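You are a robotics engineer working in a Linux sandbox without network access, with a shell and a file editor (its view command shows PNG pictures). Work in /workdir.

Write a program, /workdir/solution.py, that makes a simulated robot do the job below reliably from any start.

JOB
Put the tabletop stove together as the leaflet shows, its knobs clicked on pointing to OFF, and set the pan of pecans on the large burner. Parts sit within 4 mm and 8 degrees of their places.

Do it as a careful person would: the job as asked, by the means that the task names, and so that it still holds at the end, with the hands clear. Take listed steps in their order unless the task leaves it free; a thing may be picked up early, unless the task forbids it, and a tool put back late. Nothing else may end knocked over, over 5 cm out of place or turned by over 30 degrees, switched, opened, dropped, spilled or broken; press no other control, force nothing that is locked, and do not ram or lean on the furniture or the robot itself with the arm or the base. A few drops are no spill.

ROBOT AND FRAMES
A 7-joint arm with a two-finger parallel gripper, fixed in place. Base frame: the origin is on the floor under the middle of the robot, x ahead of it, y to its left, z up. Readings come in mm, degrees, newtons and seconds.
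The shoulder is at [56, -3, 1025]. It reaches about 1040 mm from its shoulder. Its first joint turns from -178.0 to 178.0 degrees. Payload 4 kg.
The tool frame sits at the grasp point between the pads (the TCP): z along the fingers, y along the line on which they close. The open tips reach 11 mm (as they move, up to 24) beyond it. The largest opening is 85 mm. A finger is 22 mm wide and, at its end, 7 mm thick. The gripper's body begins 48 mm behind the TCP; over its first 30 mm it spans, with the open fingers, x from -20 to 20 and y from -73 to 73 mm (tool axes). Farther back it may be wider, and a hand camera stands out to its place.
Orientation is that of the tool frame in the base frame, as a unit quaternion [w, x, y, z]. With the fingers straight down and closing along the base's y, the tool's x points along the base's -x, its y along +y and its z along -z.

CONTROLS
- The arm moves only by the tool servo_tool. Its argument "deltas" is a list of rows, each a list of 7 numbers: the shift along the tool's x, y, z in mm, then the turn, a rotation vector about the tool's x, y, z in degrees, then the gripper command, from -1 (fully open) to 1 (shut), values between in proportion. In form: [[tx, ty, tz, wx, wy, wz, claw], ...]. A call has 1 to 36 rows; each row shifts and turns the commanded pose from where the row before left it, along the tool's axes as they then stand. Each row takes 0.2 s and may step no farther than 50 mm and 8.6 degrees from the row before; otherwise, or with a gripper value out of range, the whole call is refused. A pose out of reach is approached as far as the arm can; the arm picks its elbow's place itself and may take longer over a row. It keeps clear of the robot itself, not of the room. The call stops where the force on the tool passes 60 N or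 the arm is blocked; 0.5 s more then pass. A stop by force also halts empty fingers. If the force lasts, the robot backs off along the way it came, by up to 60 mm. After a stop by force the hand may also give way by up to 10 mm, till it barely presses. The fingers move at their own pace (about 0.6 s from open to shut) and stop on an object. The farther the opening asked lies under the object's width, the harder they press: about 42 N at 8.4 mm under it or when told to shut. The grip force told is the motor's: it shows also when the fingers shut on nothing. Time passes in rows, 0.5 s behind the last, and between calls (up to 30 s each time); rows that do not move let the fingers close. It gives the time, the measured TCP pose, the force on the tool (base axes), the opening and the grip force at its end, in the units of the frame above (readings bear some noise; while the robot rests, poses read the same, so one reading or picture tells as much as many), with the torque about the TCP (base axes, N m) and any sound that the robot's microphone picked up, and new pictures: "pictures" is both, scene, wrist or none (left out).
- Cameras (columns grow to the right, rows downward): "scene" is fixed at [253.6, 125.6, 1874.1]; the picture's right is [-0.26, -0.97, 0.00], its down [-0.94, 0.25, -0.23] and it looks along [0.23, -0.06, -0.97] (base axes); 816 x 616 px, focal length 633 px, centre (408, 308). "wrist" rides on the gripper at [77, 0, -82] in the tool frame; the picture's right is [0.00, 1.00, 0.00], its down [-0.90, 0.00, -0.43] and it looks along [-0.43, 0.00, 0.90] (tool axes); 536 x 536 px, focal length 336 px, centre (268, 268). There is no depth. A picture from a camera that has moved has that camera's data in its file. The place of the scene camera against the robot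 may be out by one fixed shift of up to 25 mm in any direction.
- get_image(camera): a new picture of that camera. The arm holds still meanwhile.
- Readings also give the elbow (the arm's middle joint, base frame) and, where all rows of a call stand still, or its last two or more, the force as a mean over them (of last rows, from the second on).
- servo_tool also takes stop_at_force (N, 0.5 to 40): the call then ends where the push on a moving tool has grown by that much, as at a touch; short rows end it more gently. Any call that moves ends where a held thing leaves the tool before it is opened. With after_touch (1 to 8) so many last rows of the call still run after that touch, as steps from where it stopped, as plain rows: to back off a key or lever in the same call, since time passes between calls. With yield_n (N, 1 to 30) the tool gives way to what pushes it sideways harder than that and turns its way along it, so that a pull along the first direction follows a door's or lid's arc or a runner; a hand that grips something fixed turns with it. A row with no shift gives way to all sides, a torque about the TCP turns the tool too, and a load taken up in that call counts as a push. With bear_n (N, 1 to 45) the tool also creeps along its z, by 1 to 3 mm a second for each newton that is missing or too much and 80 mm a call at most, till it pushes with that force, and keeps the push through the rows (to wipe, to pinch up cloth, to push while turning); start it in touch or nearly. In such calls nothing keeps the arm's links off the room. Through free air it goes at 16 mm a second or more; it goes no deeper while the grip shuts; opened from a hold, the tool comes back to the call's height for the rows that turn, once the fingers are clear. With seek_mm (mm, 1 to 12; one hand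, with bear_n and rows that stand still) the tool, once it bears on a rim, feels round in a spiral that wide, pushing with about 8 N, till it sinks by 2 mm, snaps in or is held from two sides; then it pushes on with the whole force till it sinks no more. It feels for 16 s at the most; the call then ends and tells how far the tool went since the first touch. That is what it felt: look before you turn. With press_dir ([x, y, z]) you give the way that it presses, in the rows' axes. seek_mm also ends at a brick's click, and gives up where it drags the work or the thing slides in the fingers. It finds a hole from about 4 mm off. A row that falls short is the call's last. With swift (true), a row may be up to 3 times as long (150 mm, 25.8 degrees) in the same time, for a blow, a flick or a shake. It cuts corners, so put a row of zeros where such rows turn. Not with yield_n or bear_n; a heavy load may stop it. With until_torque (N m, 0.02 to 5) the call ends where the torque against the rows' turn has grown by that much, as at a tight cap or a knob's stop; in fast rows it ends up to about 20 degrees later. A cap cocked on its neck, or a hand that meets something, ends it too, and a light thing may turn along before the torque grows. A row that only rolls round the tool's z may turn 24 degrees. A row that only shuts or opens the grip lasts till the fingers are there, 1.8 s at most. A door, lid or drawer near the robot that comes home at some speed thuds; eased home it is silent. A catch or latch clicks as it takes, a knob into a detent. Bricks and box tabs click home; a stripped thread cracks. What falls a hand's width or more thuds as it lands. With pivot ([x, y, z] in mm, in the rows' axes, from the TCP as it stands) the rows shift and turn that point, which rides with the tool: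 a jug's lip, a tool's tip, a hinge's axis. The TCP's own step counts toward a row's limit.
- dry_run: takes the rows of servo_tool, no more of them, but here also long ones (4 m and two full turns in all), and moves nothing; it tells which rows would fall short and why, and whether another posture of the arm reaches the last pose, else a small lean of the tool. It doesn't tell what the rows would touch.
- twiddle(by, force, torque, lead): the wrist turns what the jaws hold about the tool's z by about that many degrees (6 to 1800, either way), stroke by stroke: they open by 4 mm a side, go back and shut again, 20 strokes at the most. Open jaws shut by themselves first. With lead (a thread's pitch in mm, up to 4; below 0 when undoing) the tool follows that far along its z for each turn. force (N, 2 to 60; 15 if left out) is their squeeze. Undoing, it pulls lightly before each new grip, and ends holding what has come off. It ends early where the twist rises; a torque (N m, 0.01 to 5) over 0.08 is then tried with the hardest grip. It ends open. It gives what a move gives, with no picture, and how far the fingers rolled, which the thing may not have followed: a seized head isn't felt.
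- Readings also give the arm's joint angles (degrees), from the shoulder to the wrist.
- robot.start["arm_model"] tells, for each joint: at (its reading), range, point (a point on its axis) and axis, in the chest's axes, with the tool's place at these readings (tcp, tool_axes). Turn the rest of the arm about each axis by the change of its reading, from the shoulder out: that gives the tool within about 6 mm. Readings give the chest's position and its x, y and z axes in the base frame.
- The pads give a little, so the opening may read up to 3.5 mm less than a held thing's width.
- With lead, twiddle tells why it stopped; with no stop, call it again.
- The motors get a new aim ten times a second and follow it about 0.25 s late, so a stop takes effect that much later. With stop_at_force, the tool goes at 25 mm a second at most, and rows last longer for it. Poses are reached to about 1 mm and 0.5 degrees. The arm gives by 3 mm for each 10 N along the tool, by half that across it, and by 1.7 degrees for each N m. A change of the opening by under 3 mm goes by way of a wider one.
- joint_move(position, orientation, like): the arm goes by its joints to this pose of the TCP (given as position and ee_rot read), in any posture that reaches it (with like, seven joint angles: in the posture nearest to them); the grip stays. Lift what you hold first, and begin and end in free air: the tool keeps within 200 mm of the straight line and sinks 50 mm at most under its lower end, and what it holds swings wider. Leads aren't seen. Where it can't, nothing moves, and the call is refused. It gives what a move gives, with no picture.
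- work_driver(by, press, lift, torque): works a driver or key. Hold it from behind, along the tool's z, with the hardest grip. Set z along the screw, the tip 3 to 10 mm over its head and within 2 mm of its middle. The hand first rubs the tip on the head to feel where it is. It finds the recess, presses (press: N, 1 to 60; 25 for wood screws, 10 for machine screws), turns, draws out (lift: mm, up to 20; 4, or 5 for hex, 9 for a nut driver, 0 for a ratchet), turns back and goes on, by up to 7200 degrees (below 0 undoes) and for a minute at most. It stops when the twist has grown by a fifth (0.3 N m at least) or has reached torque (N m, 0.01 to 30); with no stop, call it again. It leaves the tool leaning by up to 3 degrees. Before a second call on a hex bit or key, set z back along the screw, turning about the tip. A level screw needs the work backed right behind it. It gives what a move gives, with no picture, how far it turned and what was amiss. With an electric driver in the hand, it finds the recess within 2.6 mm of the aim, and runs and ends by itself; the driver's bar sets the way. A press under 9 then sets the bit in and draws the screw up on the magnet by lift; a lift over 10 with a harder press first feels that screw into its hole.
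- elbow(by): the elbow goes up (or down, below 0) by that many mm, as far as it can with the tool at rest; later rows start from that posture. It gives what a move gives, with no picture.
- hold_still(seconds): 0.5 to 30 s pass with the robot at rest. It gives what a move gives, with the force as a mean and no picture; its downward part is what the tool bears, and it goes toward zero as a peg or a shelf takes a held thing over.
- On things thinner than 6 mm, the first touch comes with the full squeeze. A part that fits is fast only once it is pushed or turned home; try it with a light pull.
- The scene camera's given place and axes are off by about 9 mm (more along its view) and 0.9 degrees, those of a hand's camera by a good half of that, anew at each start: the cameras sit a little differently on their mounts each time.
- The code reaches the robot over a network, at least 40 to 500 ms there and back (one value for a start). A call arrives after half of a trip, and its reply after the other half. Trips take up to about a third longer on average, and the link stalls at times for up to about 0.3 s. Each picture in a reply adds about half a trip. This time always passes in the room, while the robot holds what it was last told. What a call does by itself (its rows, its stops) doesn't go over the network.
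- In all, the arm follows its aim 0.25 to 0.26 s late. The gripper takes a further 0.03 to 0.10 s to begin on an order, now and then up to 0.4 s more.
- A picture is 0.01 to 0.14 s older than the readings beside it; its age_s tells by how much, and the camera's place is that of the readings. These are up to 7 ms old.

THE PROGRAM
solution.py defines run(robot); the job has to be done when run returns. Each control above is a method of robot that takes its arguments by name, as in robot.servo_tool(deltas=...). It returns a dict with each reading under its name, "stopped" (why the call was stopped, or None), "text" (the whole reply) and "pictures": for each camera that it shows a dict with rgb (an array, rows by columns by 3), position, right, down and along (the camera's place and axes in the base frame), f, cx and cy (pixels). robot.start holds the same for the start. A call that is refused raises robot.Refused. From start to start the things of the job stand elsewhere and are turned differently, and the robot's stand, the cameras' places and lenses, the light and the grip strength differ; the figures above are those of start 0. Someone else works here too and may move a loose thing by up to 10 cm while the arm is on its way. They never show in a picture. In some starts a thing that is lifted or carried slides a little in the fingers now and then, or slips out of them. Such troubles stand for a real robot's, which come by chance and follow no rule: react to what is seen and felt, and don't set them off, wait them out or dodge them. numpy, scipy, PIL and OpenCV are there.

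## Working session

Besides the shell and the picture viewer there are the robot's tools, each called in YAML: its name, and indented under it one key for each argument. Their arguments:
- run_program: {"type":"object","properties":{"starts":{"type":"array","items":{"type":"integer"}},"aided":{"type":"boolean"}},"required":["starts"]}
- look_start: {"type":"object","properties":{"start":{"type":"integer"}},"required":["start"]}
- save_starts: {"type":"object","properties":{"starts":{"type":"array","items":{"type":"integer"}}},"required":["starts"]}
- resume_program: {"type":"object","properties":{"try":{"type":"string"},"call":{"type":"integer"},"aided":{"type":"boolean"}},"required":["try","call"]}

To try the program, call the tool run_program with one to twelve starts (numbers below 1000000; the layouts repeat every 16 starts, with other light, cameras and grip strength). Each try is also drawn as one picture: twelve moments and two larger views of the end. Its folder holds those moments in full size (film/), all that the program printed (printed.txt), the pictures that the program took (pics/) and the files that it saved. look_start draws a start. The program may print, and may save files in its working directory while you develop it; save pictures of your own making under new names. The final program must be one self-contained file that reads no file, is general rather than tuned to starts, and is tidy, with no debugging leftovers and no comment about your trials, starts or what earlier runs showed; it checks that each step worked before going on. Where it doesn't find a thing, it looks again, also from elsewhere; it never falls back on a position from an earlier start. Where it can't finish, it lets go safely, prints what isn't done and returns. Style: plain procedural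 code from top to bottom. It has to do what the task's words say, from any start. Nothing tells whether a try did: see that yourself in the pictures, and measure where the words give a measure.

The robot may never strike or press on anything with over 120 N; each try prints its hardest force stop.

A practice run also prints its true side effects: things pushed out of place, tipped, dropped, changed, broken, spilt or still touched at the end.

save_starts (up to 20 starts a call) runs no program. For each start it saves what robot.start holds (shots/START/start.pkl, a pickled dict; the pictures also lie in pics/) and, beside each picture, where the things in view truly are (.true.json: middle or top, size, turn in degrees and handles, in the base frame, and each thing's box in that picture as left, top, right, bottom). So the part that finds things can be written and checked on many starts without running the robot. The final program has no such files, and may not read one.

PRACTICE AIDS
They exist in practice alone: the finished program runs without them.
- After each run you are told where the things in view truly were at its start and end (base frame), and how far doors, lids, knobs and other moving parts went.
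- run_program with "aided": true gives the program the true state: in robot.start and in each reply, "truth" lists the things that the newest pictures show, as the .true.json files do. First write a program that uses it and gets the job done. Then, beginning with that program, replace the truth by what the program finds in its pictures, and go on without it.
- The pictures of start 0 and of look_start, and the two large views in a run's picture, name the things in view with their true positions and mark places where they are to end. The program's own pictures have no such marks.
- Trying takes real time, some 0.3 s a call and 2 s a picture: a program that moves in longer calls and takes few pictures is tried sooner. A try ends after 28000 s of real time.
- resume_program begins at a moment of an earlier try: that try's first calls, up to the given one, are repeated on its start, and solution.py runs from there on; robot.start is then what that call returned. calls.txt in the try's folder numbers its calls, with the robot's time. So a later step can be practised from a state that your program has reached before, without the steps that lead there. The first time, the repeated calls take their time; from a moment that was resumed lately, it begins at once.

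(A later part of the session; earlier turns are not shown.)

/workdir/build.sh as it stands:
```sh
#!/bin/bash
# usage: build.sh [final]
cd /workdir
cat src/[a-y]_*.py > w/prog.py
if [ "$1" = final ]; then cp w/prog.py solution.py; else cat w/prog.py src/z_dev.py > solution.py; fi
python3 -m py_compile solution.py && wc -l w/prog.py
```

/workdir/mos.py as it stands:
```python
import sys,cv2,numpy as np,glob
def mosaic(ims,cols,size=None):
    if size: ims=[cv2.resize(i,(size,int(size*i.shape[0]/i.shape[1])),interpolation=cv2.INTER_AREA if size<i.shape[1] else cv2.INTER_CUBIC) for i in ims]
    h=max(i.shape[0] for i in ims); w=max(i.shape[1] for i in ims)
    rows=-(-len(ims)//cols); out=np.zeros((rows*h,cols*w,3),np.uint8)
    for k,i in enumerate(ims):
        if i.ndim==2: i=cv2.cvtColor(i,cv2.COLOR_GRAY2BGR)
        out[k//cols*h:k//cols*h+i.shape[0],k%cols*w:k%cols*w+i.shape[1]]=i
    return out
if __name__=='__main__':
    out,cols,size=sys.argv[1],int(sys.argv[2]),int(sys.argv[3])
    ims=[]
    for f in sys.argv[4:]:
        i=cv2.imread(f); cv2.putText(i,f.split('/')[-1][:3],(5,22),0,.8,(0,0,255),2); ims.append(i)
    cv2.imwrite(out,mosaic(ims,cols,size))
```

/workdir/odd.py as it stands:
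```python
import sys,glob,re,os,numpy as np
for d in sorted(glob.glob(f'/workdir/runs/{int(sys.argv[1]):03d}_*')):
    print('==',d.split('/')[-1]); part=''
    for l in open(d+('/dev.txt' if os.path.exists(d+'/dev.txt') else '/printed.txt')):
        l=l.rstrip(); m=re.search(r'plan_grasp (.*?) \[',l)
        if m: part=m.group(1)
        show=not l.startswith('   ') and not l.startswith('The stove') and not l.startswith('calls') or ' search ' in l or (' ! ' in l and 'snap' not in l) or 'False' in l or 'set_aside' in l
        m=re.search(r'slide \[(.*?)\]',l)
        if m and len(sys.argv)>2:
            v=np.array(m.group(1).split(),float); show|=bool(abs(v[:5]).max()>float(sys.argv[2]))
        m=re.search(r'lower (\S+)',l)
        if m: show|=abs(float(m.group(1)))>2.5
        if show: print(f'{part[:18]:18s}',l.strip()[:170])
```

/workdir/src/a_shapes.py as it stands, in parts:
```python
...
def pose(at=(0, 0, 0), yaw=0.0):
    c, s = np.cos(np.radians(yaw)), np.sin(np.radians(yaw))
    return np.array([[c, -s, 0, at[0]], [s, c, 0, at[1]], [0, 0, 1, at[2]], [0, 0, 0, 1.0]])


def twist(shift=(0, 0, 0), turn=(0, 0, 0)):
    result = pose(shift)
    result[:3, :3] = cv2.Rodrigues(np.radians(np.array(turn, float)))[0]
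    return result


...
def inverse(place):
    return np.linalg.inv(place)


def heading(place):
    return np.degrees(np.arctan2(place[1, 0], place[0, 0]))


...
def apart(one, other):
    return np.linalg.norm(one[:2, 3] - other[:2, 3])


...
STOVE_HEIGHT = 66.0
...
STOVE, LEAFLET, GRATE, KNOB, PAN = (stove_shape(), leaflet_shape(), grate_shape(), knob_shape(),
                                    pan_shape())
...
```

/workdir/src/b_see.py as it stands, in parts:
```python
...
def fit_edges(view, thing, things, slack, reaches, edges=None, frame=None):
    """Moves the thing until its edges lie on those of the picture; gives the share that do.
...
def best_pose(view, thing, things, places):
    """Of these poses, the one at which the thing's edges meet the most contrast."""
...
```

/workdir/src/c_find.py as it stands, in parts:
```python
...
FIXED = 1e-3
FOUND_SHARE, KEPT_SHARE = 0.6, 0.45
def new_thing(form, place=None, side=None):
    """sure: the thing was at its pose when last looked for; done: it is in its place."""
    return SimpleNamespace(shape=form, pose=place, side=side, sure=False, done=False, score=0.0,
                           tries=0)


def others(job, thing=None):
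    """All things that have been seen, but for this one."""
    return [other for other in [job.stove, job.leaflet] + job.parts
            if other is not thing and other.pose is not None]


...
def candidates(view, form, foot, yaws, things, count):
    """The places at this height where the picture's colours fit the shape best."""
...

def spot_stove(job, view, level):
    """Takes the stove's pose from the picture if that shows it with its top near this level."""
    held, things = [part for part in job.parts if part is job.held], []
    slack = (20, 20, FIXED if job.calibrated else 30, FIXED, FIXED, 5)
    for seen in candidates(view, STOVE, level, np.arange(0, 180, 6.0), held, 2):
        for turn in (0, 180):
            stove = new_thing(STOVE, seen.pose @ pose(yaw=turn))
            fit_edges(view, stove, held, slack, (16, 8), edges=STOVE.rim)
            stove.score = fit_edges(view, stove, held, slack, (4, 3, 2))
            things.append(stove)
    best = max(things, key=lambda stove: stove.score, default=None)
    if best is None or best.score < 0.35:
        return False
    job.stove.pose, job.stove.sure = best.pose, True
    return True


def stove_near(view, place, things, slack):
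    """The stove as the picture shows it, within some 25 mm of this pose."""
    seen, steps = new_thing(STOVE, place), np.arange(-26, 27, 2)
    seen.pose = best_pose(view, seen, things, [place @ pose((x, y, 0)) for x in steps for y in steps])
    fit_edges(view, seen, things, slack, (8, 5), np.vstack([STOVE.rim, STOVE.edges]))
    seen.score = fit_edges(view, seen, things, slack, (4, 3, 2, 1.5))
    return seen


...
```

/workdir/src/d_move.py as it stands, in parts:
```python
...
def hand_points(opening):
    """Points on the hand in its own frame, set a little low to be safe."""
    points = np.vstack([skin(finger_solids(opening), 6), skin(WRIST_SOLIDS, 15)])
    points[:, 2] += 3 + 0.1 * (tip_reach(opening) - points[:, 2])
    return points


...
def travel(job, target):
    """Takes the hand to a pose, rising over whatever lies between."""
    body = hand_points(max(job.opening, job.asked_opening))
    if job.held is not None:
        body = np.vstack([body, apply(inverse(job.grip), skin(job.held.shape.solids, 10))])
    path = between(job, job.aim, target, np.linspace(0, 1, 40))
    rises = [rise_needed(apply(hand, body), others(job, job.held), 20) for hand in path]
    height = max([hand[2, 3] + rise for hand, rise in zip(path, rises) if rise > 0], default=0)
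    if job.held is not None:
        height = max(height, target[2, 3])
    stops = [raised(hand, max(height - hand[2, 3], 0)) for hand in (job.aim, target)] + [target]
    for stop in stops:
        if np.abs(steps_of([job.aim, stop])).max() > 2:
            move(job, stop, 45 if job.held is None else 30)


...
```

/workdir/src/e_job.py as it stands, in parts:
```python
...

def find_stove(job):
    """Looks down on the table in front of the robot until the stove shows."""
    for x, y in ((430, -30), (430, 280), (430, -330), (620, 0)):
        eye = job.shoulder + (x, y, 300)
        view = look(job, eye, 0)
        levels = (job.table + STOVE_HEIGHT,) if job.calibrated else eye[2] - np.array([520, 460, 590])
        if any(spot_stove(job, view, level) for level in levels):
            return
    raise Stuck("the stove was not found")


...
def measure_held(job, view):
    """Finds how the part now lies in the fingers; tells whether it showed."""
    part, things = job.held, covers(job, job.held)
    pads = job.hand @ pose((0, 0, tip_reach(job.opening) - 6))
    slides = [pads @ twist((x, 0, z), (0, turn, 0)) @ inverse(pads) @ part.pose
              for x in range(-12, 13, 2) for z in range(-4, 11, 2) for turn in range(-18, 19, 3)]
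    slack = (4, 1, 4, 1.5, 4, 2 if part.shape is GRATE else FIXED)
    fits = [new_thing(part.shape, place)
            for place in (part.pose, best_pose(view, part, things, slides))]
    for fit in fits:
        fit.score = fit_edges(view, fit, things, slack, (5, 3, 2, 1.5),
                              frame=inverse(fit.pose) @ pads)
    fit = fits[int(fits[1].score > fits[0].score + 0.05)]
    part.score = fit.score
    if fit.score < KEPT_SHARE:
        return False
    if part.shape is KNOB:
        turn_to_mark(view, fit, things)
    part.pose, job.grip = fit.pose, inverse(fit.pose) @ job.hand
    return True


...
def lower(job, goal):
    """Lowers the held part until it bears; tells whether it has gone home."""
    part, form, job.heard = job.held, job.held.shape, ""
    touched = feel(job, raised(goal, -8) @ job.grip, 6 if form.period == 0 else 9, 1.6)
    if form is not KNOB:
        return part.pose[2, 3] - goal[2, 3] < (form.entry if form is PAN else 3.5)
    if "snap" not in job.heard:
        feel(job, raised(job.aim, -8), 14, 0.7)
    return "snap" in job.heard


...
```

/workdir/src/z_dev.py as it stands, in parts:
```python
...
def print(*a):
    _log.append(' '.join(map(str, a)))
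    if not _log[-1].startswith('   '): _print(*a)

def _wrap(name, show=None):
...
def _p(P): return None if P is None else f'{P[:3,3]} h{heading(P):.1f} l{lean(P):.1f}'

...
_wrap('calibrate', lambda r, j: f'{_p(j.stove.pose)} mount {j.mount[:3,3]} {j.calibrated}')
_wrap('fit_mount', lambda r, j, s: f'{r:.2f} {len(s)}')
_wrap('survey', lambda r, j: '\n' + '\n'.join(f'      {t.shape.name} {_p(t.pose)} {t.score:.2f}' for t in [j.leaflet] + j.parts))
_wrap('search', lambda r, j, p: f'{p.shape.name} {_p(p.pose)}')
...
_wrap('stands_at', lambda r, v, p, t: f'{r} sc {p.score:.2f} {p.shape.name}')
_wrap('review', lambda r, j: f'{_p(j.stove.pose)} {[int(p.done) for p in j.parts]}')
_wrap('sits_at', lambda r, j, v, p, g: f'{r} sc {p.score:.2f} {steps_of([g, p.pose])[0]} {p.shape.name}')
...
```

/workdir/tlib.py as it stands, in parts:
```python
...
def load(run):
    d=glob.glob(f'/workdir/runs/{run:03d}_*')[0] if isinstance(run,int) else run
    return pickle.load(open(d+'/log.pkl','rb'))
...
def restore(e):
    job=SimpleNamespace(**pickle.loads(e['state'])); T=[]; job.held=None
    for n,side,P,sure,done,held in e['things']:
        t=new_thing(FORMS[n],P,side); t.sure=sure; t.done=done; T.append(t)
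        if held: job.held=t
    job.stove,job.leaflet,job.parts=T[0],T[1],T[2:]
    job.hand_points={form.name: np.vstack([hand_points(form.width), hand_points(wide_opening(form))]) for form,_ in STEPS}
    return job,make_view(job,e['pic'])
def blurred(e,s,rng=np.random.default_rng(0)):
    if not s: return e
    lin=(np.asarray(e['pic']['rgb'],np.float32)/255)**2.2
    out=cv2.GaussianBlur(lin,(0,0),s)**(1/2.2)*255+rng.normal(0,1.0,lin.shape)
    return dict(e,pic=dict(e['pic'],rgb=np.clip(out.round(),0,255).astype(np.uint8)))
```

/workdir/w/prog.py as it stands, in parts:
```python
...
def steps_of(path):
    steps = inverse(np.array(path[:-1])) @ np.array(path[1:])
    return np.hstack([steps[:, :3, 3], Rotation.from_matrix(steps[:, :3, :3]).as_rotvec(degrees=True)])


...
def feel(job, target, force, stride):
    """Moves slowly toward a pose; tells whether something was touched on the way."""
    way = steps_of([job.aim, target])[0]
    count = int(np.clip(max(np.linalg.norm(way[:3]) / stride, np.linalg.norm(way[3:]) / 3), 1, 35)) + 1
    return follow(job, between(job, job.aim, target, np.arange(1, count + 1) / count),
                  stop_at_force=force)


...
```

View /workdir/w/o.png

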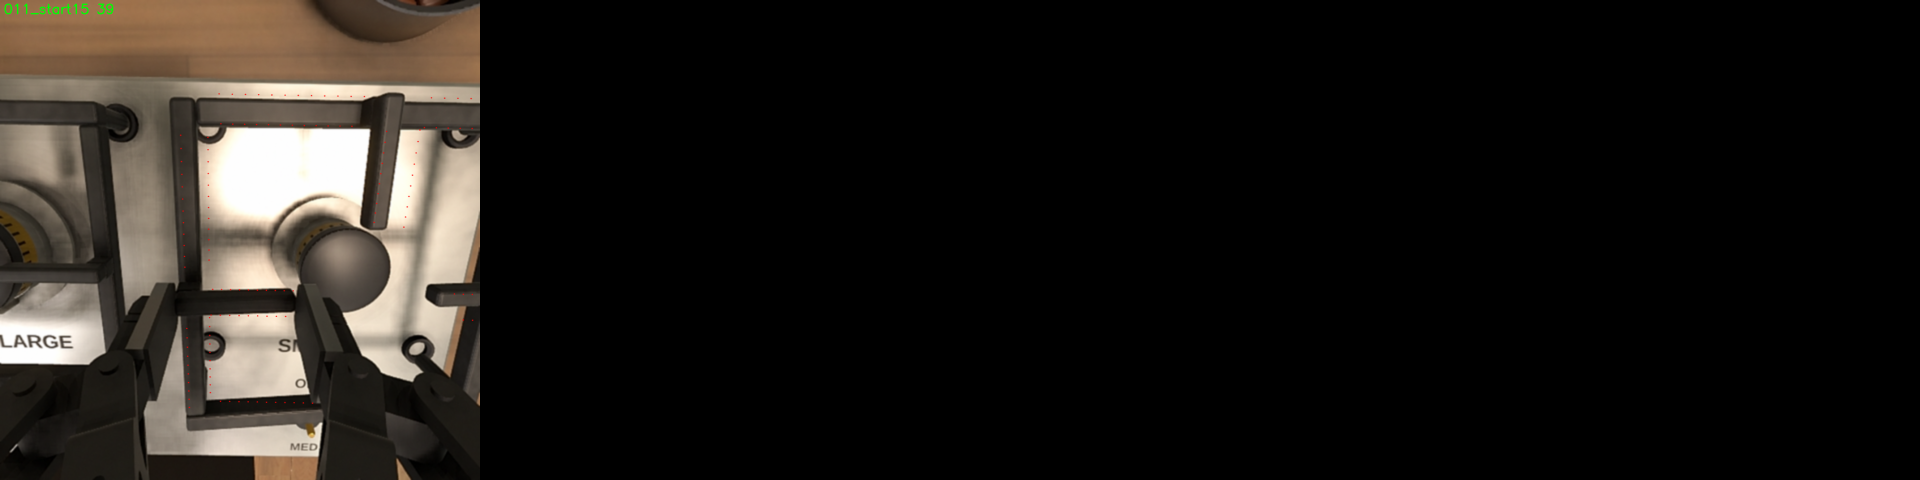

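```bash
cd /workdir && python3 - <<'E'
p='/workdir/src/e_job.py'; s=open(p).read()
a=s.index('    slides = [pads'); b=s.index('    fits = [new_thing(part.shape, place)\n            for place in (part.pose, best')
s=s[:a]+'''    sags = (-6, -3, 0, 3, 6) if part.shape is GRATE else (0,)
    slides = [pads @ twist((x, 0, z), (sag, turn, 0)) @ inverse(pads) @ part.pose
              for x in range(-12, 13, 2) for z in range(-4, 11, 2)
              for turn in range(-18, 19, 3) for sag in sags]
    slack = (4, 1, 4, 4, 4, 3) if part.shape is GRATE else (4, 1, 4, 1.5, 4, FIXED)
'''+s[b:]
s=s.replace("    touched = feel(","    feel(")
s=s.replace('''        if any(spot_stove(job, view, level) for level in levels):
            return
''','''        for level in levels:
            seen = spot_stove(job, view, level)
            if seen.score > KEPT_SHARE:
                job.stove.pose, job.stove.sure = seen.pose, True
                return
''').replace('''        levels = (job.table + STOVE_HEIGHT,) if job.calibrated else eye[2] - np.array([520, 460, 590])
        for level in levels:''','''        for level in eye[2] - np.array([520, 460, 590]):''')
s=s.replace('''        find_stove(job)
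    elif apart(seen.pose, before) > 3:
        job.stove.pose = seen.pose''','''        seen = spot_stove(job, view, before[2, 3])
    if seen.score > FOUND_SHARE and np.abs(steps_of([before, seen.pose])).max() > 3:
        job.stove.pose = seen.pose''')
open(p,'w').write(s)
p='/workdir/src/c_find.py'; s=open(p).read()
a=s.index('def spot_stove'); b=s.index('def stove_near')
s=s[:a]+'''def spot_stove(job, view, level):
    """The best sighting of the stove with its top near this level."""
    slack = (20, 20, FIXED if job.calibrated else 30, FIXED, FIXED, 5)
    sightings = [new_thing(STOVE)]
    for seen in candidates(view, STOVE, level, np.arange(0, 180, 6.0), [], 2):
        for turn in (0, 180):
            stove = new_thing(STOVE, seen.pose @ pose(yaw=turn))
            fit_edges(view, stove, [], slack, (16, 8), edges=STOVE.rim)
            stove.score = fit_edges(view, stove, [], slack, (4, 3, 2))
            sightings.append(stove)
    return max(sightings, key=lambda stove: stove.score)


'''+s[b:]
open(p,'w').write(s)
p='/workdir/src/z_dev.py'; s=open(p).read()
s=s.replace("_wrap('review'","_wrap('stove_near', lambda r, *a: f'sc {r.score:.2f} {_p(r.pose)}')\n_wrap('spot_stove', lambda r, *a: f'sc {r.score:.2f} {_p(r.pose)}')\n_wrap('review'")
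s=s.replace("_wrap('fit_mount', lambda r, j, s: f'{r:.2f} {len(s)}')\n","")
open(p,'w').write(s)
E
./build.sh; python3 t_held.py 0 grate; python3 - <<'E'
import sys; sys.path.insert(0,'/workdir')
from tlib import *
for d in sorted(glob.glob('/workdir/runs/01[01]_*')):
    L=load(d)['views']; out=[]
    for s in (0,1.0):
        job,v=restore(blurred(L[0],s)); x=spot_stove(job,v,job.shoulder[2]+300-520); out+=[x.score, heading(x.pose)]
    print(d[-8:],np.array(out),end='; ')
E
```

```text
1314 w/prog.py
011_start15 39 grate True 0.62 err [-0.2  1.2  5.7] yaw 1.3 lean 7.9/5 slide [ 2.2 -1.  -2.1  5.1 -6.1 -0.2]
grate 32 score [0.62 0.75 0.83] mean [-0.2 -0.   0.2  0.1  0.2] max [1.2 1.6 5.7 1.3 2.9]
0_start1 [0.94 0.48 0.88 0.49]; 0_start2 [  0.93 172.32   0.88 172.32]; 0_start3 [0.94 0.3  0.92 0.33]; 0_start4 [0.89 3.96 0.87 3.98]; 0_start5 [0.88 0.38 0.91 0.38]; 0_start6 [ 0.94 -0.17  0.92 -0.18]; 0_start7 [ 0.89 -2.46  0.89 -2.46]; 0_start8 [0.88 0.48 0.94 0.49]; _start10 [0.89 0.74 0.86 0.74]; _start11 [0.92 1.79 0.89 1.81]; _start12 [0.93 0.43 0.88 0.44]; _start13 [ 0.92 -0.59  0.86 -0.62]; _start14 [ 0.89 -0.1   0.91 -0.08]; _start15 [ 0.89 -1.91  0.88 -1.9 ]; 1_start9 [0.94 2.74 0.91 2.75]; 
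```

```bash
cd /workdir && python3 - <<'E'
p='/workdir/src/e_job.py'; s=open(p).read()
a=s.index('    sags = (-6'); b=s.index('    part.score = fit.score\n    if fit.score < KEPT_SHARE')
s=s[:a]+'''    fits = [new_thing(part.shape, part.pose)]
    for sag in (-8, -6, -4, -2, 0, 2, 4, 6, 8) if part.shape is GRATE else (0,):
        slides = [pads @ twist((x, 0, z), (sag, turn, 0)) @ inverse(pads) @ part.pose
                  for x in range(-12, 13, 2) for z in range(-4, 11, 2) for turn in range(-18, 19, 3)]
        fits.append(new_thing(part.shape, best_pose(view, part, things, slides)))
    slack = (4, 1, 4, 4, 4, 3) if part.shape is GRATE else (4, 1, 4, 1.5, 4, FIXED)
    for fit in fits:
        fit.score = fit_edges(view, fit, things, slack, (5, 3, 2, 1.5),
                              frame=inverse(fit.pose) @ pads)
    fit = max(fits, key=lambda fit: fit.score + 0.05 * (fit is fits[0]))
'''+s[b:]
open(p,'w').write(s)
E
./build.sh; time python3 t_held.py 0 grate; python3 - <<'E'
import sys; sys.path.insert(0,'/workdir')
from tlib import *
L=load('/workdir/runs/011_start15')['views']
for i in (38,39): print([t for t in L[i]['truth'] if 'grate' in t['name']][-1])
job,v=restore(L[39]); print(job.held.pose, job.hand)
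E
```

```text
1313 w/prog.py
grate 32 score [0.65 0.77 0.83] mean [-0.2  0.   0.1  0.1  0. ] max [1.2 1.8 1.3 0.8 0.5]
{'name': 'burner grate', 'centre': [677.0, -437.0, 769.0], 'size': [158.0, 158.0, 58.0], 'yaw': 92.0, 'tilt': 0, 'foot_top_z': [740.0, 798.0]}
{'name': 'burner grate', 'centre': [463.0, -165.0, 854.0], 'size': [158.0, 158.0, 58.0], 'yaw': 89.0, 'tilt': 5, 'foot_top_z': [819.0, 890.0]}
[[   1.      0.02    0.    462.92]
 [  -0.02    1.      0.   -167.5 ]
 [  -0.     -0.      1.    832.95]
 [   0.      0.      0.      1.  ]] [[   0.98   -0.02    0.17  459.9 ]
 [  -0.02   -1.     -0.01 -112.6 ]
 [   0.17    0.     -0.98  903.3 ]
 [   0.      0.      0.      1.  ]]
real	0m58.989s
user	0m57.825s
sys	0m2.329s
```

```bash
cd /workdir && python3 - <<'E'
p='/workdir/src/d_move.py'; s=open(p).read()
s=s.replace('''    body = hand_points(max(job.opening, job.asked_opening))
    if job.held is not None:
''','''    body, margin = hand_points(max(job.opening, job.asked_opening)), 20
    if job.held is not None:
        margin = 28
''').replace("others(job, job.held), 20) for hand","others(job, job.held), margin) for hand")
open(p,'w').write(s)
E
./build.sh
```

```text
1314 w/prog.py
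```

run_program:
  starts: [10,14,130,139,13,112,121,122]
  aided: true

```text
start 10: the program ran to its end; ended at 682 s after 294 calls; force stops 0; side effects: none; picture: runs/014_start10/film.png
truly, at the start (base frame, mm): tabletop stove middle [439.0, -18.0, 787.0], turned -89.0 degrees; large burner base middle [402.0, 256.0, 753.0], turned -99.0 degrees; large flame ring middle [402.0, 373.0, 749.0], turned 70.0 degrees; large burner cap middle [318.0, 401.0, 747.0], turned 90.0 degrees; burner grate middle [569.0, 328.0, 769.0], turned 24.0 degrees; small burner base middle [323.0, -319.0, 753.0], turned -96.0 degrees; small flame ring middle [448.0, -495.0, 749.0], turned -23.0 degrees; small burner cap middle [424.0, -414.0, 747.0], turned 5.0 degrees; burner grate middle [557.0, -364.0, 769.0], turned -89.0 degrees; pecan pan middle [753.0, -105.0, 781.0], turned 52.0 degrees; stove knob middle [308.0, 239.0, 752.0], turned -113.0 degrees; stove knob middle [413.0, -269.0, 752.0], turned -151.0 degrees
truly, at the end (base frame, mm): tabletop stove middle [439.0, -18.0, 787.0], turned -89.0 degrees; burner grate middle [478.0, 82.0, 835.0], turned 1.0 degrees; small burner base middle [481.0, -118.0, 819.0], turned -89.0 degrees; small flame ring middle [481.0, -118.0, 835.0], turned 38.0 degrees; small burner cap middle [481.0, -117.0, 845.0], turned 5.0 degrees; burner grate middle [481.0, -116.0, 835.0], turned -89.0 degrees; pecan pan middle [510.0, 131.0, 905.0], turned 58.0 degrees; stove knob middle [340.0, 81.0, 821.0], turned -89.0 degrees; stove knob middle [343.0, -119.0, 821.0], turned -88.0 degrees
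Again: the knob has slid too far in the fingers.
Again: the knob has slipped out of the fingers.
Again: the pan does not sit right.
Again: the pan does not sit right.
The stove is together and the pan stands on the large burner.
calls 294 views 87 sim time 681.8 cpu 99

start 14: the program ran to its end; ended at 548 s after 216 calls; force stops 0; side effects: none; picture: runs/014_start14/film.png
truly, at the start (base frame, mm): tabletop stove middle [480.0, 25.0, 787.0], turned -90.0 degrees; large burner base middle [438.0, 302.0, 753.0], turned -85.0 degrees; large flame ring middle [461.0, 507.0, 749.0], turned -14.0 degrees; large burner cap middle [327.0, 482.0, 747.0], turned 160.0 degrees; burner grate middle [639.0, 383.0, 769.0], turned 163.0 degrees; small burner base middle [511.0, -267.0, 753.0], turned -177.0 degrees; small flame ring middle [425.0, -414.0, 749.0], turned -3.0 degrees; small burner cap middle [542.0, -463.0, 747.0], turned -100.0 degrees; burner grate middle [675.0, -302.0, 769.0], turned 19.0 degrees; pecan pan middle [743.0, -55.0, 781.0], turned -89.0 degrees; stove knob middle [460.0, 428.0, 752.0], turned -116.0 degrees; stove knob middle [357.0, -426.0, 752.0], turned 15.0 degrees
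truly, at the end (base frame, mm): tabletop stove middle [480.0, 25.0, 787.0], turned -90.0 degrees; large burner base middle [520.0, 126.0, 819.0], turned -90.0 degrees; burner grate middle [519.0, 125.0, 835.0], turned -180.0 degrees; small burner base middle [520.0, -76.0, 819.0], turned -90.0 degrees; small flame ring middle [520.0, -75.0, 835.0], turned 27.0 degrees; small burner cap middle [520.0, -75.0, 845.0], turned -69.0 degrees; burner grate middle [519.0, -76.0, 835.0], turned 0.0 degrees; pecan pan middle [549.0, 176.0, 905.0], turned 60.0 degrees; stove knob middle [383.0, 125.0, 821.0], turned -90.0 degrees; stove knob middle [383.0, -75.0, 821.0], turned -90.0 degrees
Again: the large burner base is not between the fingers.
The stove is together and the pan stands on the large burner.
calls 216 views 68 sim time 547.8 cpu 86

start 130: the program ran to its end; ended at 624 s after 240 calls; force stops 0; side effects: none; picture: runs/014_start130/film.png
truly, at the start (base frame, mm): tabletop stove middle [422.0, 22.0, 787.0], turned 83.0 degrees; large burner base middle [364.0, 309.0, 753.0], turned -97.0 degrees; large flame ring middle [456.0, 510.0, 749.0], turned -139.0 degrees; large burner cap middle [277.0, 407.0, 747.0], turned 100.0 degrees; burner grate middle [620.0, 377.0, 769.0], turned -16.0 degrees; small burner base middle [405.0, -263.0, 753.0], turned -92.0 degrees; small flame ring middle [355.0, -447.0, 749.0], turned -98.0 degrees; small burner cap middle [424.0, -361.0, 747.0], turned -85.0 degrees; burner grate middle [581.0, -355.0, 769.0], turned -8.0 degrees; pecan pan middle [708.0, -74.0, 781.0], turned -97.0 degrees; stove knob middle [479.0, 427.0, 752.0], turned 48.0 degrees; stove knob middle [292.0, -267.0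, 752.0], turned -68.0 degrees; stove leaflet middle [834.0, 325.0, 873.0], turned -90.0 degrees
truly, at the end (base frame, mm): tabletop stove middle [422.0, 22.0, 787.0], turned 83.0 degrees; burner grate middle [395.0, 126.0, 835.0], turned -7.0 degrees; small burner base middle [395.0, 126.0, 819.0], turned 82.0 degrees; small flame ring middle [395.0, 126.0, 835.0], turned -30.0 degrees; small burner cap middle [395.0, 126.0, 845.0], turned -18.0 degrees; burner grate middle [370.0, -72.0, 835.0], turned -7.0 degrees; pecan pan middle [333.0, -116.0, 905.0], turned -128.0 degrees; stove knob middle [531.0, 108.0, 821.0], turned 83.0 degrees; stove knob middle [505.0, -90.0, 821.0], turned 83.0 degrees
Again: the pan does not sit right.
The stove is together and the pan stands on the large burner.
calls 240 views 77 sim time 624.0 cpu 101

start 139: the program ran to its end; ended at 732 s after 274 calls; force stops 0; side effects: none; picture: runs/014_start139/film.png
truly, at the start (base frame, mm): tabletop stove middle [425.0, -17.0, 787.0], turned -89.0 degrees; large burner base middle [413.0, 278.0, 753.0], turned -116.0 degrees; large flame ring middle [382.0, 416.0, 749.0], turned -26.0 degrees; large burner cap middle [286.0, 391.0, 747.0], turned 176.0 degrees; burner grate middle [591.0, 406.0, 769.0], turned 67.0 degrees; small burner base middle [346.0, -335.0, 753.0], turned 97.0 degrees; small flame ring middle [476.0, -447.0, 749.0], turned -46.0 degrees; small burner cap middle [522.0, -298.0, 747.0], turned -116.0 degrees; burner grate middle [686.0, -388.0, 769.0], turned -83.0 degrees; pecan pan middle [704.0, -137.0, 781.0], turned -69.0 degrees; stove knob middle [305.0, 270.0, 752.0], turned -113.0 degrees; stove knob middle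 [367.0, -454.0, 752.0], turned -54.0 degrees
truly, at the end (base frame, mm): tabletop stove middle [425.0, -17.0, 787.0], turned -89.0 degrees; burner grate middle [462.0, 85.0, 835.0], turned 1.0 degrees; small burner base middle [468.0, -116.0, 819.0], turned -88.0 degrees; small flame ring middle [468.0, -116.0, 835.0], turned -16.0 degrees; small burner cap middle [467.0, -117.0, 845.0], turned -84.0 degrees; burner grate middle [467.0, -115.0, 835.0], turned -89.0 degrees; pecan pan middle [490.0, 133.0, 905.0], turned 62.0 degrees; stove knob middle [326.0, 81.0, 821.0], turned -88.0 degrees; stove knob middle [330.0, -119.0, 821.0], turned -88.0 degrees
Again: the large burner base does not go home.
Again: the large burner cap has slipped out of the fingers.
Again: the pan has slipped out of the fingers.
The stove is together and the pan stands on the large burner.
calls 274 views 81 sim time 731.6 cpu 95

start 13: the program ran to its end; ended at 506 s after 211 calls; force stops 0; side effects: none; picture: runs/014_start13/film.png
truly, at the start (base frame, mm): tabletop stove middle [580.0, -25.0, 787.0], turned -90.0 degrees; large burner base middle [558.0, 278.0, 753.0], turned -95.0 degrees; large flame ring middle [573.0, 378.0, 749.0], turned -10.0 degrees; large burner cap middle [453.0, 273.0, 747.0], turned -97.0 degrees; burner grate middle [714.0, 297.0, 769.0], turned -82.0 degrees; small burner base middle [596.0, -326.0, 753.0], turned -131.0 degrees; small flame ring middle [552.0, -423.0, 749.0], turned 13.0 degrees; small burner cap middle [451.0, -338.0, 747.0], turned -38.0 degrees; burner grate middle [795.0, -364.0, 769.0], turned 167.0 degrees; pecan pan middle [898.0, -146.0, 781.0], turned -18.0 degrees; stove knob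 middle [486.0, 379.0, 752.0], turned -166.0 degrees; stove knob middle [470.0, -267.0, 752.0], turned -77.0 degrees
truly, at the end (base frame, mm): tabletop stove middle [580.0, -25.0, 787.0], turned -90.0 degrees; burner grate middle [621.0, 75.0, 835.0], turned -180.0 degrees; small burner base middle [620.0, -126.0, 819.0], turned -90.0 degrees; small flame ring middle [619.0, -126.0, 835.0], turned 44.0 degrees; small burner cap middle [619.0, -126.0, 845.0], turned 8.0 degrees; burner grate middle [621.0, -126.0, 835.0], turned 180.0 degrees; pecan pan middle [649.0, 124.0, 905.0], turned 61.0 degrees; stove knob middle [483.0, 75.0, 821.0], turned -90.0 degrees; stove knob middle [483.0, -125.0, 821.0], turned -90.0 degrees
The stove is together and the pan stands on the large burner.
calls 211 views 66 sim time 506.2 cpu 74

start 112: the program ran to its end; ended at 658 s after 270 calls; force stops 0; side effects: none; picture: runs/014_start112/film.png
truly, at the start (base frame, mm): tabletop stove middle [514.0, -40.0, 787.0], turned -89.0 degrees; large burner base middle [515.0, 293.0, 753.0], turned 166.0 degrees; large flame ring middle [430.0, 454.0, 749.0], turned -32.0 degrees; large burner cap middle [409.0, 253.0, 747.0], turned -94.0 degrees; burner grate middle [673.0, 329.0, 769.0], turned 9.0 degrees; small burner base middle [527.0, -433.0, 753.0], turned -100.0 degrees; small flame ring middle [389.0, -386.0, 749.0], turned 99.0 degrees; small burner cap middle [625.0, -354.0, 747.0], turned -83.0 degrees; burner grate middle [793.0, -379.0, 769.0], turned -55.0 degrees; pecan pan middle [794.0, -107.0, 781.0], turned 93.0 degrees; stove knob middle [514.0, 430.0, 752.0], turned 18.0 degrees; stove knob middle [472.0, -350.0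, 752.0], turned 89.0 degrees
truly, at the end (base frame, mm): tabletop stove middle [514.0, -40.0, 787.0], turned -89.0 degrees; burner grate middle [554.0, 60.0, 835.0], turned -89.0 degrees; small burner base middle [556.0, -140.0, 819.0], turned -89.0 degrees; small flame ring middle [556.0, -139.0, 835.0], turned 145.0 degrees; small burner cap middle [555.0, -140.0, 851.0], turned -20.0 degrees; burner grate middle [555.0, -140.0, 835.0], turned 1.0 degrees; pecan pan middle [580.0, 111.0, 905.0], turned 60.0 degrees; stove knob middle [416.0, 58.0, 821.0], turned -88.0 degrees; stove knob middle [418.0, -142.0, 821.0], turned -89.0 degrees
Again: the small burner cap has slipped out of the fingers.
Again: the small burner cap is not between the fingers.
Again: the small burner cap is not between the fingers.
Again: the pan does not sit right.
The stove is together and the pan stands on the large burner.
calls 270 views 85 sim time 657.7 cpu 99

start 121: the program ran to its end; ended at 678 s after 263 calls; force stops 0; side effects: none; picture: runs/014_start121/film.png
truly, at the start (base frame, mm): tabletop stove middle [427.0, -82.0, 787.0], turned -88.0 degrees; large burner base middle [434.0, 218.0, 753.0], turned -87.0 degrees; large flame ring middle [456.0, 364.0, 749.0], turned -180.0 degrees; large burner cap middle [368.0, 323.0, 747.0], turned 155.0 degrees; burner grate middle [612.0, 353.0, 769.0], turned -159.0 degrees; small burner base middle [447.0, -365.0, 753.0], turned 170.0 degrees; small flame ring middle [452.0, -489.0, 749.0], turned 157.0 degrees; small burner cap middle [289.0, -427.0, 747.0], turned 31.0 degrees; burner grate middle [630.0, -443.0, 769.0], turned -107.0 degrees; pecan pan middle [703.0, -148.0,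 781.0], turned -98.0 degrees; stove knob middle [286.0, 254.0, 752.0], turned 96.0 degrees; stove knob middle [285.0, -551.0, 752.0], turned 60.0 degrees
truly, at the end (base frame, mm): tabletop stove middle [427.0, -82.0, 787.0], turned -88.0 degrees; burner grate middle [462.0, 20.0, 835.0], turned -178.0 degrees; small burner base middle [471.0, -180.0, 819.0], turned -88.0 degrees; small flame ring middle [471.0, -180.0, 835.0], turned -141.0 degrees; small burner cap middle [471.0, -180.0, 845.0], turned 63.0 degrees; burner grate middle [470.0, -180.0, 835.0], turned 3.0 degrees; pecan pan middle [490.0, 70.0, 905.0], turned 62.0 degrees; stove knob middle [325.0, 14.0, 821.0], turned -87.0 degrees; stove knob middle [334.0, -186.0, 821.0], turned -88.0 degrees
Again: the small flame ring has slipped out of the fingers.
Again: the large burner cap has slipped out of the fingers.
Again: the large burner cap has slipped out of the fingers.
The stove is together and the pan stands on the large burner.
calls 263 views 80 sim time 677.7 cpu 95

start 122: the program ran to its end; ended at 570 s after 229 calls; force stops 0; side effects: none; picture: runs/014_start122/film.png
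truly, at the start (base frame, mm): tabletop stove middle [439.0, -18.0, 787.0], turned -89.0 degrees; large burner base middle [402.0, 256.0, 753.0], turned -99.0 degrees; large flame ring middle [402.0, 373.0, 749.0], turned 70.0 degrees; large burner cap middle [318.0, 401.0, 747.0], turned 90.0 degrees; burner grate middle [569.0, 328.0, 769.0], turned 24.0 degrees; small burner base middle [323.0, -319.0, 753.0], turned -96.0 degrees; small flame ring middle [448.0, -495.0, 749.0], turned -23.0 degrees; small burner cap middle [424.0, -414.0, 747.0], turned 5.0 degrees; burner grate middle [557.0, -364.0, 769.0], turned -89.0 degrees; pecan pan middle [753.0, -105.0, 781.0], turned 52.0 degrees; stove knob middle [308.0, 239.0, 752.0], turned -113.0 degrees; stove knob middle [413.0, -269.0, 752.0], turned -151.0 degrees
truly, at the end (base frame, mm): tabletop stove middle [439.0, -18.0, 787.0], turned -89.0 degrees; burner grate middle [478.0, 82.0, 835.0], turned 1.0 degrees; small burner base middle [481.0, -117.0, 819.0], turned -90.0 degrees; small flame ring middle [480.0, -117.0, 835.0], turned 37.0 degrees; small burner cap middle [480.0, -117.0, 845.0], turned 4.0 degrees; burner grate middle [481.0, -118.0, 835.0], turned -89.0 degrees; pecan pan middle [506.0, 134.0, 905.0], turned 61.0 degrees; stove knob middle [340.0, 81.0, 821.0], turned -89.0 degrees; stove knob middle [343.0, -119.0, 821.0], turned -86.0 degrees
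Again: the knob is not between the fingers.
The stove is together and the pan stands on the large burner.
calls 229 views 69 sim time 569.3 cpu 83
```

```bash
cd /workdir && sed -i 's/ or .False. in l / or "False" in l /' odd.py && python3 odd.py 14 5; grep -h "pan" runs/014_*/dev.txt | grep -E "sits_at|stands_at" | cut -c1-120 | head -50
```

```text
== 014_start10
grate              [147 t=363 v46] measure_held True sc 0.80 slide [ 1.6  4.3 -8.4  4.1 -0.1  0. ] op 48.8
grate              [151 t=370 v47] measure_held True sc 0.77 slide [ 1.8  4.6 -8.1  4.1 -0.1  0. ] op 48.8
knob               [170 t=414 v52] measure_held True sc 0.73 slide [ 0.3  0.3  5.1 -0.2  0.1  4.2] op 37.8
knob               Again: the knob has slid too far in the fingers.
knob               [180 t=440 v53] set_aside done
knob               [193 t=471] ! stopped in row 13: the held thing left the tool; the commanded pose is now the measured one thud [342.0, 150.5, 878.3] 0.0 [0.7, 0.3, 0.2]
knob               Again: the knob has slipped out of the fingers.
knob               [199 t=483 v59] search knob [341.5 219.7 740.1] h0.0 l0.0
pan                [254 t=608 v73] sits_at False sc 0.87 [ 3.1  0.9 -0.1 -0.   0.   0.5] pan
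pan                [256 t=611 v74] sits_at False sc 0.95 [ 2.7  0.9 -0.   0.   0.3  0.5] pan
pan                Again: the pan does not sit right.
pan                [273 t=643 v79] sits_at False sc 0.97 [-0.1 -3.6  0.2 -0.1  0.   3. ] pan
pan                [275 t=646 v80] sits_at False sc 0.83 [-0.1 -3.5  0.2 -0.  -0.   0.8] pan
pan                Again: the pan does not sit right.
== 014_start112
small burner cap   [111 t=282] ! stopped in row 13: the held thing left the tool; the commanded pose is now the measured one thud [623.9, -352.8, 899.8] 0.0 [0.5, -0.5, 0.0]
small burner cap   Again: the small burner cap has slipped out of the fingers.
small burner cap   [117 t=295 v37] search small burner cap [ 580.3 -385.   740.6] h-0.0 l0.0
small burner cap   [124 t=312 v40] stands_at False sc 0.39 small burner cap
small burner cap   Again: the small burner cap is not between the fingers.
small burner cap   [134 t=338 v44] stands_at False sc 0.34 small burner cap
small burner cap   Again: the small burner cap is not between the fingers.
small burner cap   [141 t=357 v47] search small burner cap [ 579.9 -385.3  740.6] h0.0 l0.0
small burner cap   [156 t=389 v51] measure_held True sc 0.85 slide [-2.4  2.3 -5.3 -0.4 -0.2  0.3] op 45.5
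pan                [249 t=617 v77] sits_at False sc 0.87 [ 3.3  1.   0.1  0.1 -0.   0.8] pan
pan                [251 t=620 v78] sits_at False sc 0.84 [ 3.1  0.9  0.4 -0.   0.   1.2] pan
pan                Again: the pan does not sit right.
== 014_start121
small flame ring   [77 t=213] ! stopped in row 17: the held thing left the tool; the commanded pose is now the measured one thud [467.1, -223.7, 890.5] 0.0 [0.7, 0.7, -0.9]
small flame ring   Again: the small flame ring has slipped out of the fingers.
small flame ring   [83 t=225 v27] search small flame ring [ 465.5 -315.3  740.3] h-0.0 l0.0
large burner cap   [112 t=295] ! stopped in row 12: the held thing left the tool; the commanded pose is now the measured one thud [418.4, 160.0, 896.7] 0.0 [1.8, -3.2, -0.9]
large burner cap   Again: the large burner cap has slipped out of the fingers.
large burner cap   [118 t=307 v37] search large burner cap [392.2 251.4 740.3] h-0.0 l0.0
large burner cap   [128 t=334] ! stopped in row 14: the held thing left the tool; the commanded pose is now the measured one thud [444.3, 80.4, 896.4] 0.1 [0.7, -0.8, -0.4]
large burner cap   Again: the large burner cap has slipped out of the fingers.
large burner cap   [134 t=347 v42] search large burner cap [433.  171.5 740.3] h-0.0 l0.0
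large burner cap   [146 t=376 v46] measure_held True sc 0.83 slide [ 0.3  0.3 -6.4  1.1  0.   0.2] op 59.5
large burner cap   [149 t=380 v47] measure_held True sc 0.83 slide [ 0.9  0.2 -6.2  1.3 -0.1  0.2] op 59.5
grate              [200 t=511 v62] measure_held True sc 0.81 slide [ 0.8  4.  -7.1  3.3  0.  -0.3] op 49.3
grate              [204 t=518 v63] measure_held True sc 0.77 slide [ 0.8  4.  -6.7  3.3  0.  -0.3] op 49.3
== 014_start122
knob               [161 t=409 v50] stands_at False sc 0.01 knob
knob               Again: the knob is not between the fingers.
== 014_start13
== 014_start130
                   [24 t=97 v11] search large flame ring [456.2 509.7 740. ] h0.0 l0.0
pan                [212 t=571 v65] sits_at False sc 0.79 [-1.1  3.9  0.5  0.1 -0.2 -0.3] pan
pan                [214 t=574 v66] sits_at False sc 0.92 [-1.3  3.8  0.2  0.  -0.1 -0.3] pan
pan                Again: the pan does not sit right.
== 014_start139
large burner base  [30 t=103 v11] lower 4.3 False off [ 0.4 -0.6  4.3 -0.2 -0.  -0.4]
large burner base  [35 t=115 v12] lower 4.6 False off [ 0.6 -1.3  4.6  0.1 -0.2  0.1]
large burner base  [40 t=125 v13] lower 11.5 False off [-1.   1.2 11.5 -0.2  0.1  0.2]
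large burner base  Again: the large burner base does not go home.
large burner base  [46 t=147 v13] set_aside done
large burner cap   [127 t=359] ! stopped in row 9: the held thing left the tool; the commanded pose is now the measured one thud [338.6, 299.5, 895.9] 7.1 [-0.9, 0.5, 0.1]
large burner cap   Again: the large burner cap has slipped out of the fingers.
large burner cap   [133 t=374 v39] search large burner cap [261.  337.2 740.7] h0.0 l0.0
pan                [252 t=674] ! stopped in row 10: the held thing left the tool; the commanded pose is now the measured one None [655.9, -147.2, 914.7] 0.1 [0.7, -0.5, 1.8]
pan                Again: the pan has slipped out of the fingers.
pan                [257 t=687 v75] search pan [670.9 -89.3 740.7] h-66.3 l0.0
== 014_start14
large burner base  [23 t=81 v10] stands_at False sc 0.08 large burner base
large burner base  Again: the large burner base is not between the fingers.
   [246 t=587 v72] stands_at True sc 0.69 pan
   [254 t=608 v73] sits_at False sc 0.87 [ 3.1  0.9 -0.1 -0.   0.   0.5] pan
   [256 t=611 v74] sits_at False sc 0.95 [ 2.7  0.9 -0.   0.   0.3  0.5] pan
   [265 t=628 v78] stands_at True sc 0.85 pan
   [273 t=643 v79] sits_at False sc 0.97 [-0.1 -3.6  0.2 -0.1  0.   3. ] pan
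   [275 t=646 v80] sits_at False sc 0.83 [-0.1 -3.5  0.2 -0.  -0.   0.8] pan
   [284 t=663 v84] stands_at True sc 0.85 pan
   [292 t=679 v85] sits_at True sc 0.96 [ 1.1 -2.5  0.2 -0.1 -0.   2. ] pan
   [294 t=682 v86] stands_at True sc 0.86 pan
   [241 t=596 v76] stands_at True sc 0.75 pan
   [249 t=617 v77] sits_at False sc 0.87 [ 3.3  1.   0.1  0.1 -0.   0.8] pan
   [251 t=620 v78] sits_at False sc 0.84 [ 3.1  0.9  0.4 -0.   0.   1.2] pan
   [260 t=638 v82] stands_at True sc 0.85 pan
   [268 t=654 v83] sits_at True sc 0.89 [ 0.   1.5  0.3  0.   0.  -0.6] pan
   [270 t=658 v84] stands_at True sc 0.78 pan
   [253 t=648 v77] stands_at True sc 0.61 pan
   [261 t=671 v78] sits_at True sc 0.89 [-0.1 -0.1  0.1  0.   0.2 -0.4] pan
   [263 t=678 v79] stands_at True sc 0.88 pan
   [219 t=543 v66] stands_at True sc 0.74 pan
   [227 t=565 v67] sits_at True sc 0.83 [ 1.   0.5  0.1 -0.3  0.1  0. ] pan
   [229 t=569 v68] stands_at True sc 0.72 pan
   [201 t=482 v63] stands_at True sc 0.77 pan
   [209 t=502 v64] sits_at True sc 0.90 [-0.7 -1.5  0.3 -0.   0.1  0.6] pan
   [211 t=506 v65] stands_at True sc 0.90 pan
   [204 t=549 v64] stands_at True sc 0.49 pan
   [212 t=571 v65] sits_at False sc 0.79 [-1.1  3.9  0.5  0.1 -0.2 -0.3] pan
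   [214 t=574 v66] sits_at False sc 0.92 [-1.3  3.8  0.2  0.  -0.1 -0.3] pan
   [230 t=605 v74] stands_at True sc 0.60 pan
   [238 t=621 v75] sits_at True sc 0.85 [-0.7 -1.4  0.1  0.1 -0.2  1. ] pan
   [240 t=624 v76] stands_at True sc 0.66 pan
   [250 t=669 v73] stands_at True sc 0.70 pan
   [264 t=702 v78] stands_at True sc 0.75 pan
   [272 t=725 v79] sits_at True sc 0.80 [-1.6 -0.7  0.2  0.1  0.1  0.4] pan
   [274 t=732 v80] stands_at True sc 0.83 pan
   [206 t=520 v65] stands_at True sc 0.61 pan
   [214 t=542 v66] sits_at True sc 0.83 [ 1.4 -0.4  0.3  0.2  0.1  0.4] pan
   [216 t=548 v67] stands_at True sc 0.83 pan
```

```bash
cd /workdir && python3 - <<'E'
from tlib import *
D=load('runs/014_start112'); last=None
for i,(n,a,r) in enumerate(D['calls']):
    t=[t for t in r.get('truth',[]) if t['name']=='small burner cap']
    if t and str(t)!=last and 95<i<130: print(i+1,n,r.get('position'),r.get('opening'),t[0]['centre'],t[0]['tilt'],t[0]['foot_top_z']); last=str(t)
print([(i,e['n'],e['caller'][0]) for i,e in enumerate(D['views']) if 95<e['n']<150])
E
```

```text
97 servo_tool [552.5, 60.8, 873.7] 59.5 [625.0, -354.0, 747.0] 0 [740.0, 755.0]
110 servo_tool [624.8, -352.7, 767.1] 46.2 [625.0, -353.0, 748.0] 1 [740.0, 756.0]
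111 servo_tool [623.9, -352.8, 899.8] 0.0 [580.0, -386.0, 747.0] 180 [740.0, 755.0]
[(31, 96, 'bring_above'), (32, 101, 'put_in_place'), (33, 104, 'look'), (34, 106, 'pick'), (35, 109, 'pick'), (36, 115, 'look'), (37, 117, 'look'), (38, 119, 'look'), (39, 121, 'pick'), (40, 124, 'pick'), (41, 127, 'look'), (42, 129, 'look'), (43, 131, 'pick'), (44, 134, 'pick'), (45, 137, 'look'), (46, 139, 'look'), (47, 141, 'look'), (48, 143, 'look'), (49, 145, 'pick')]
```

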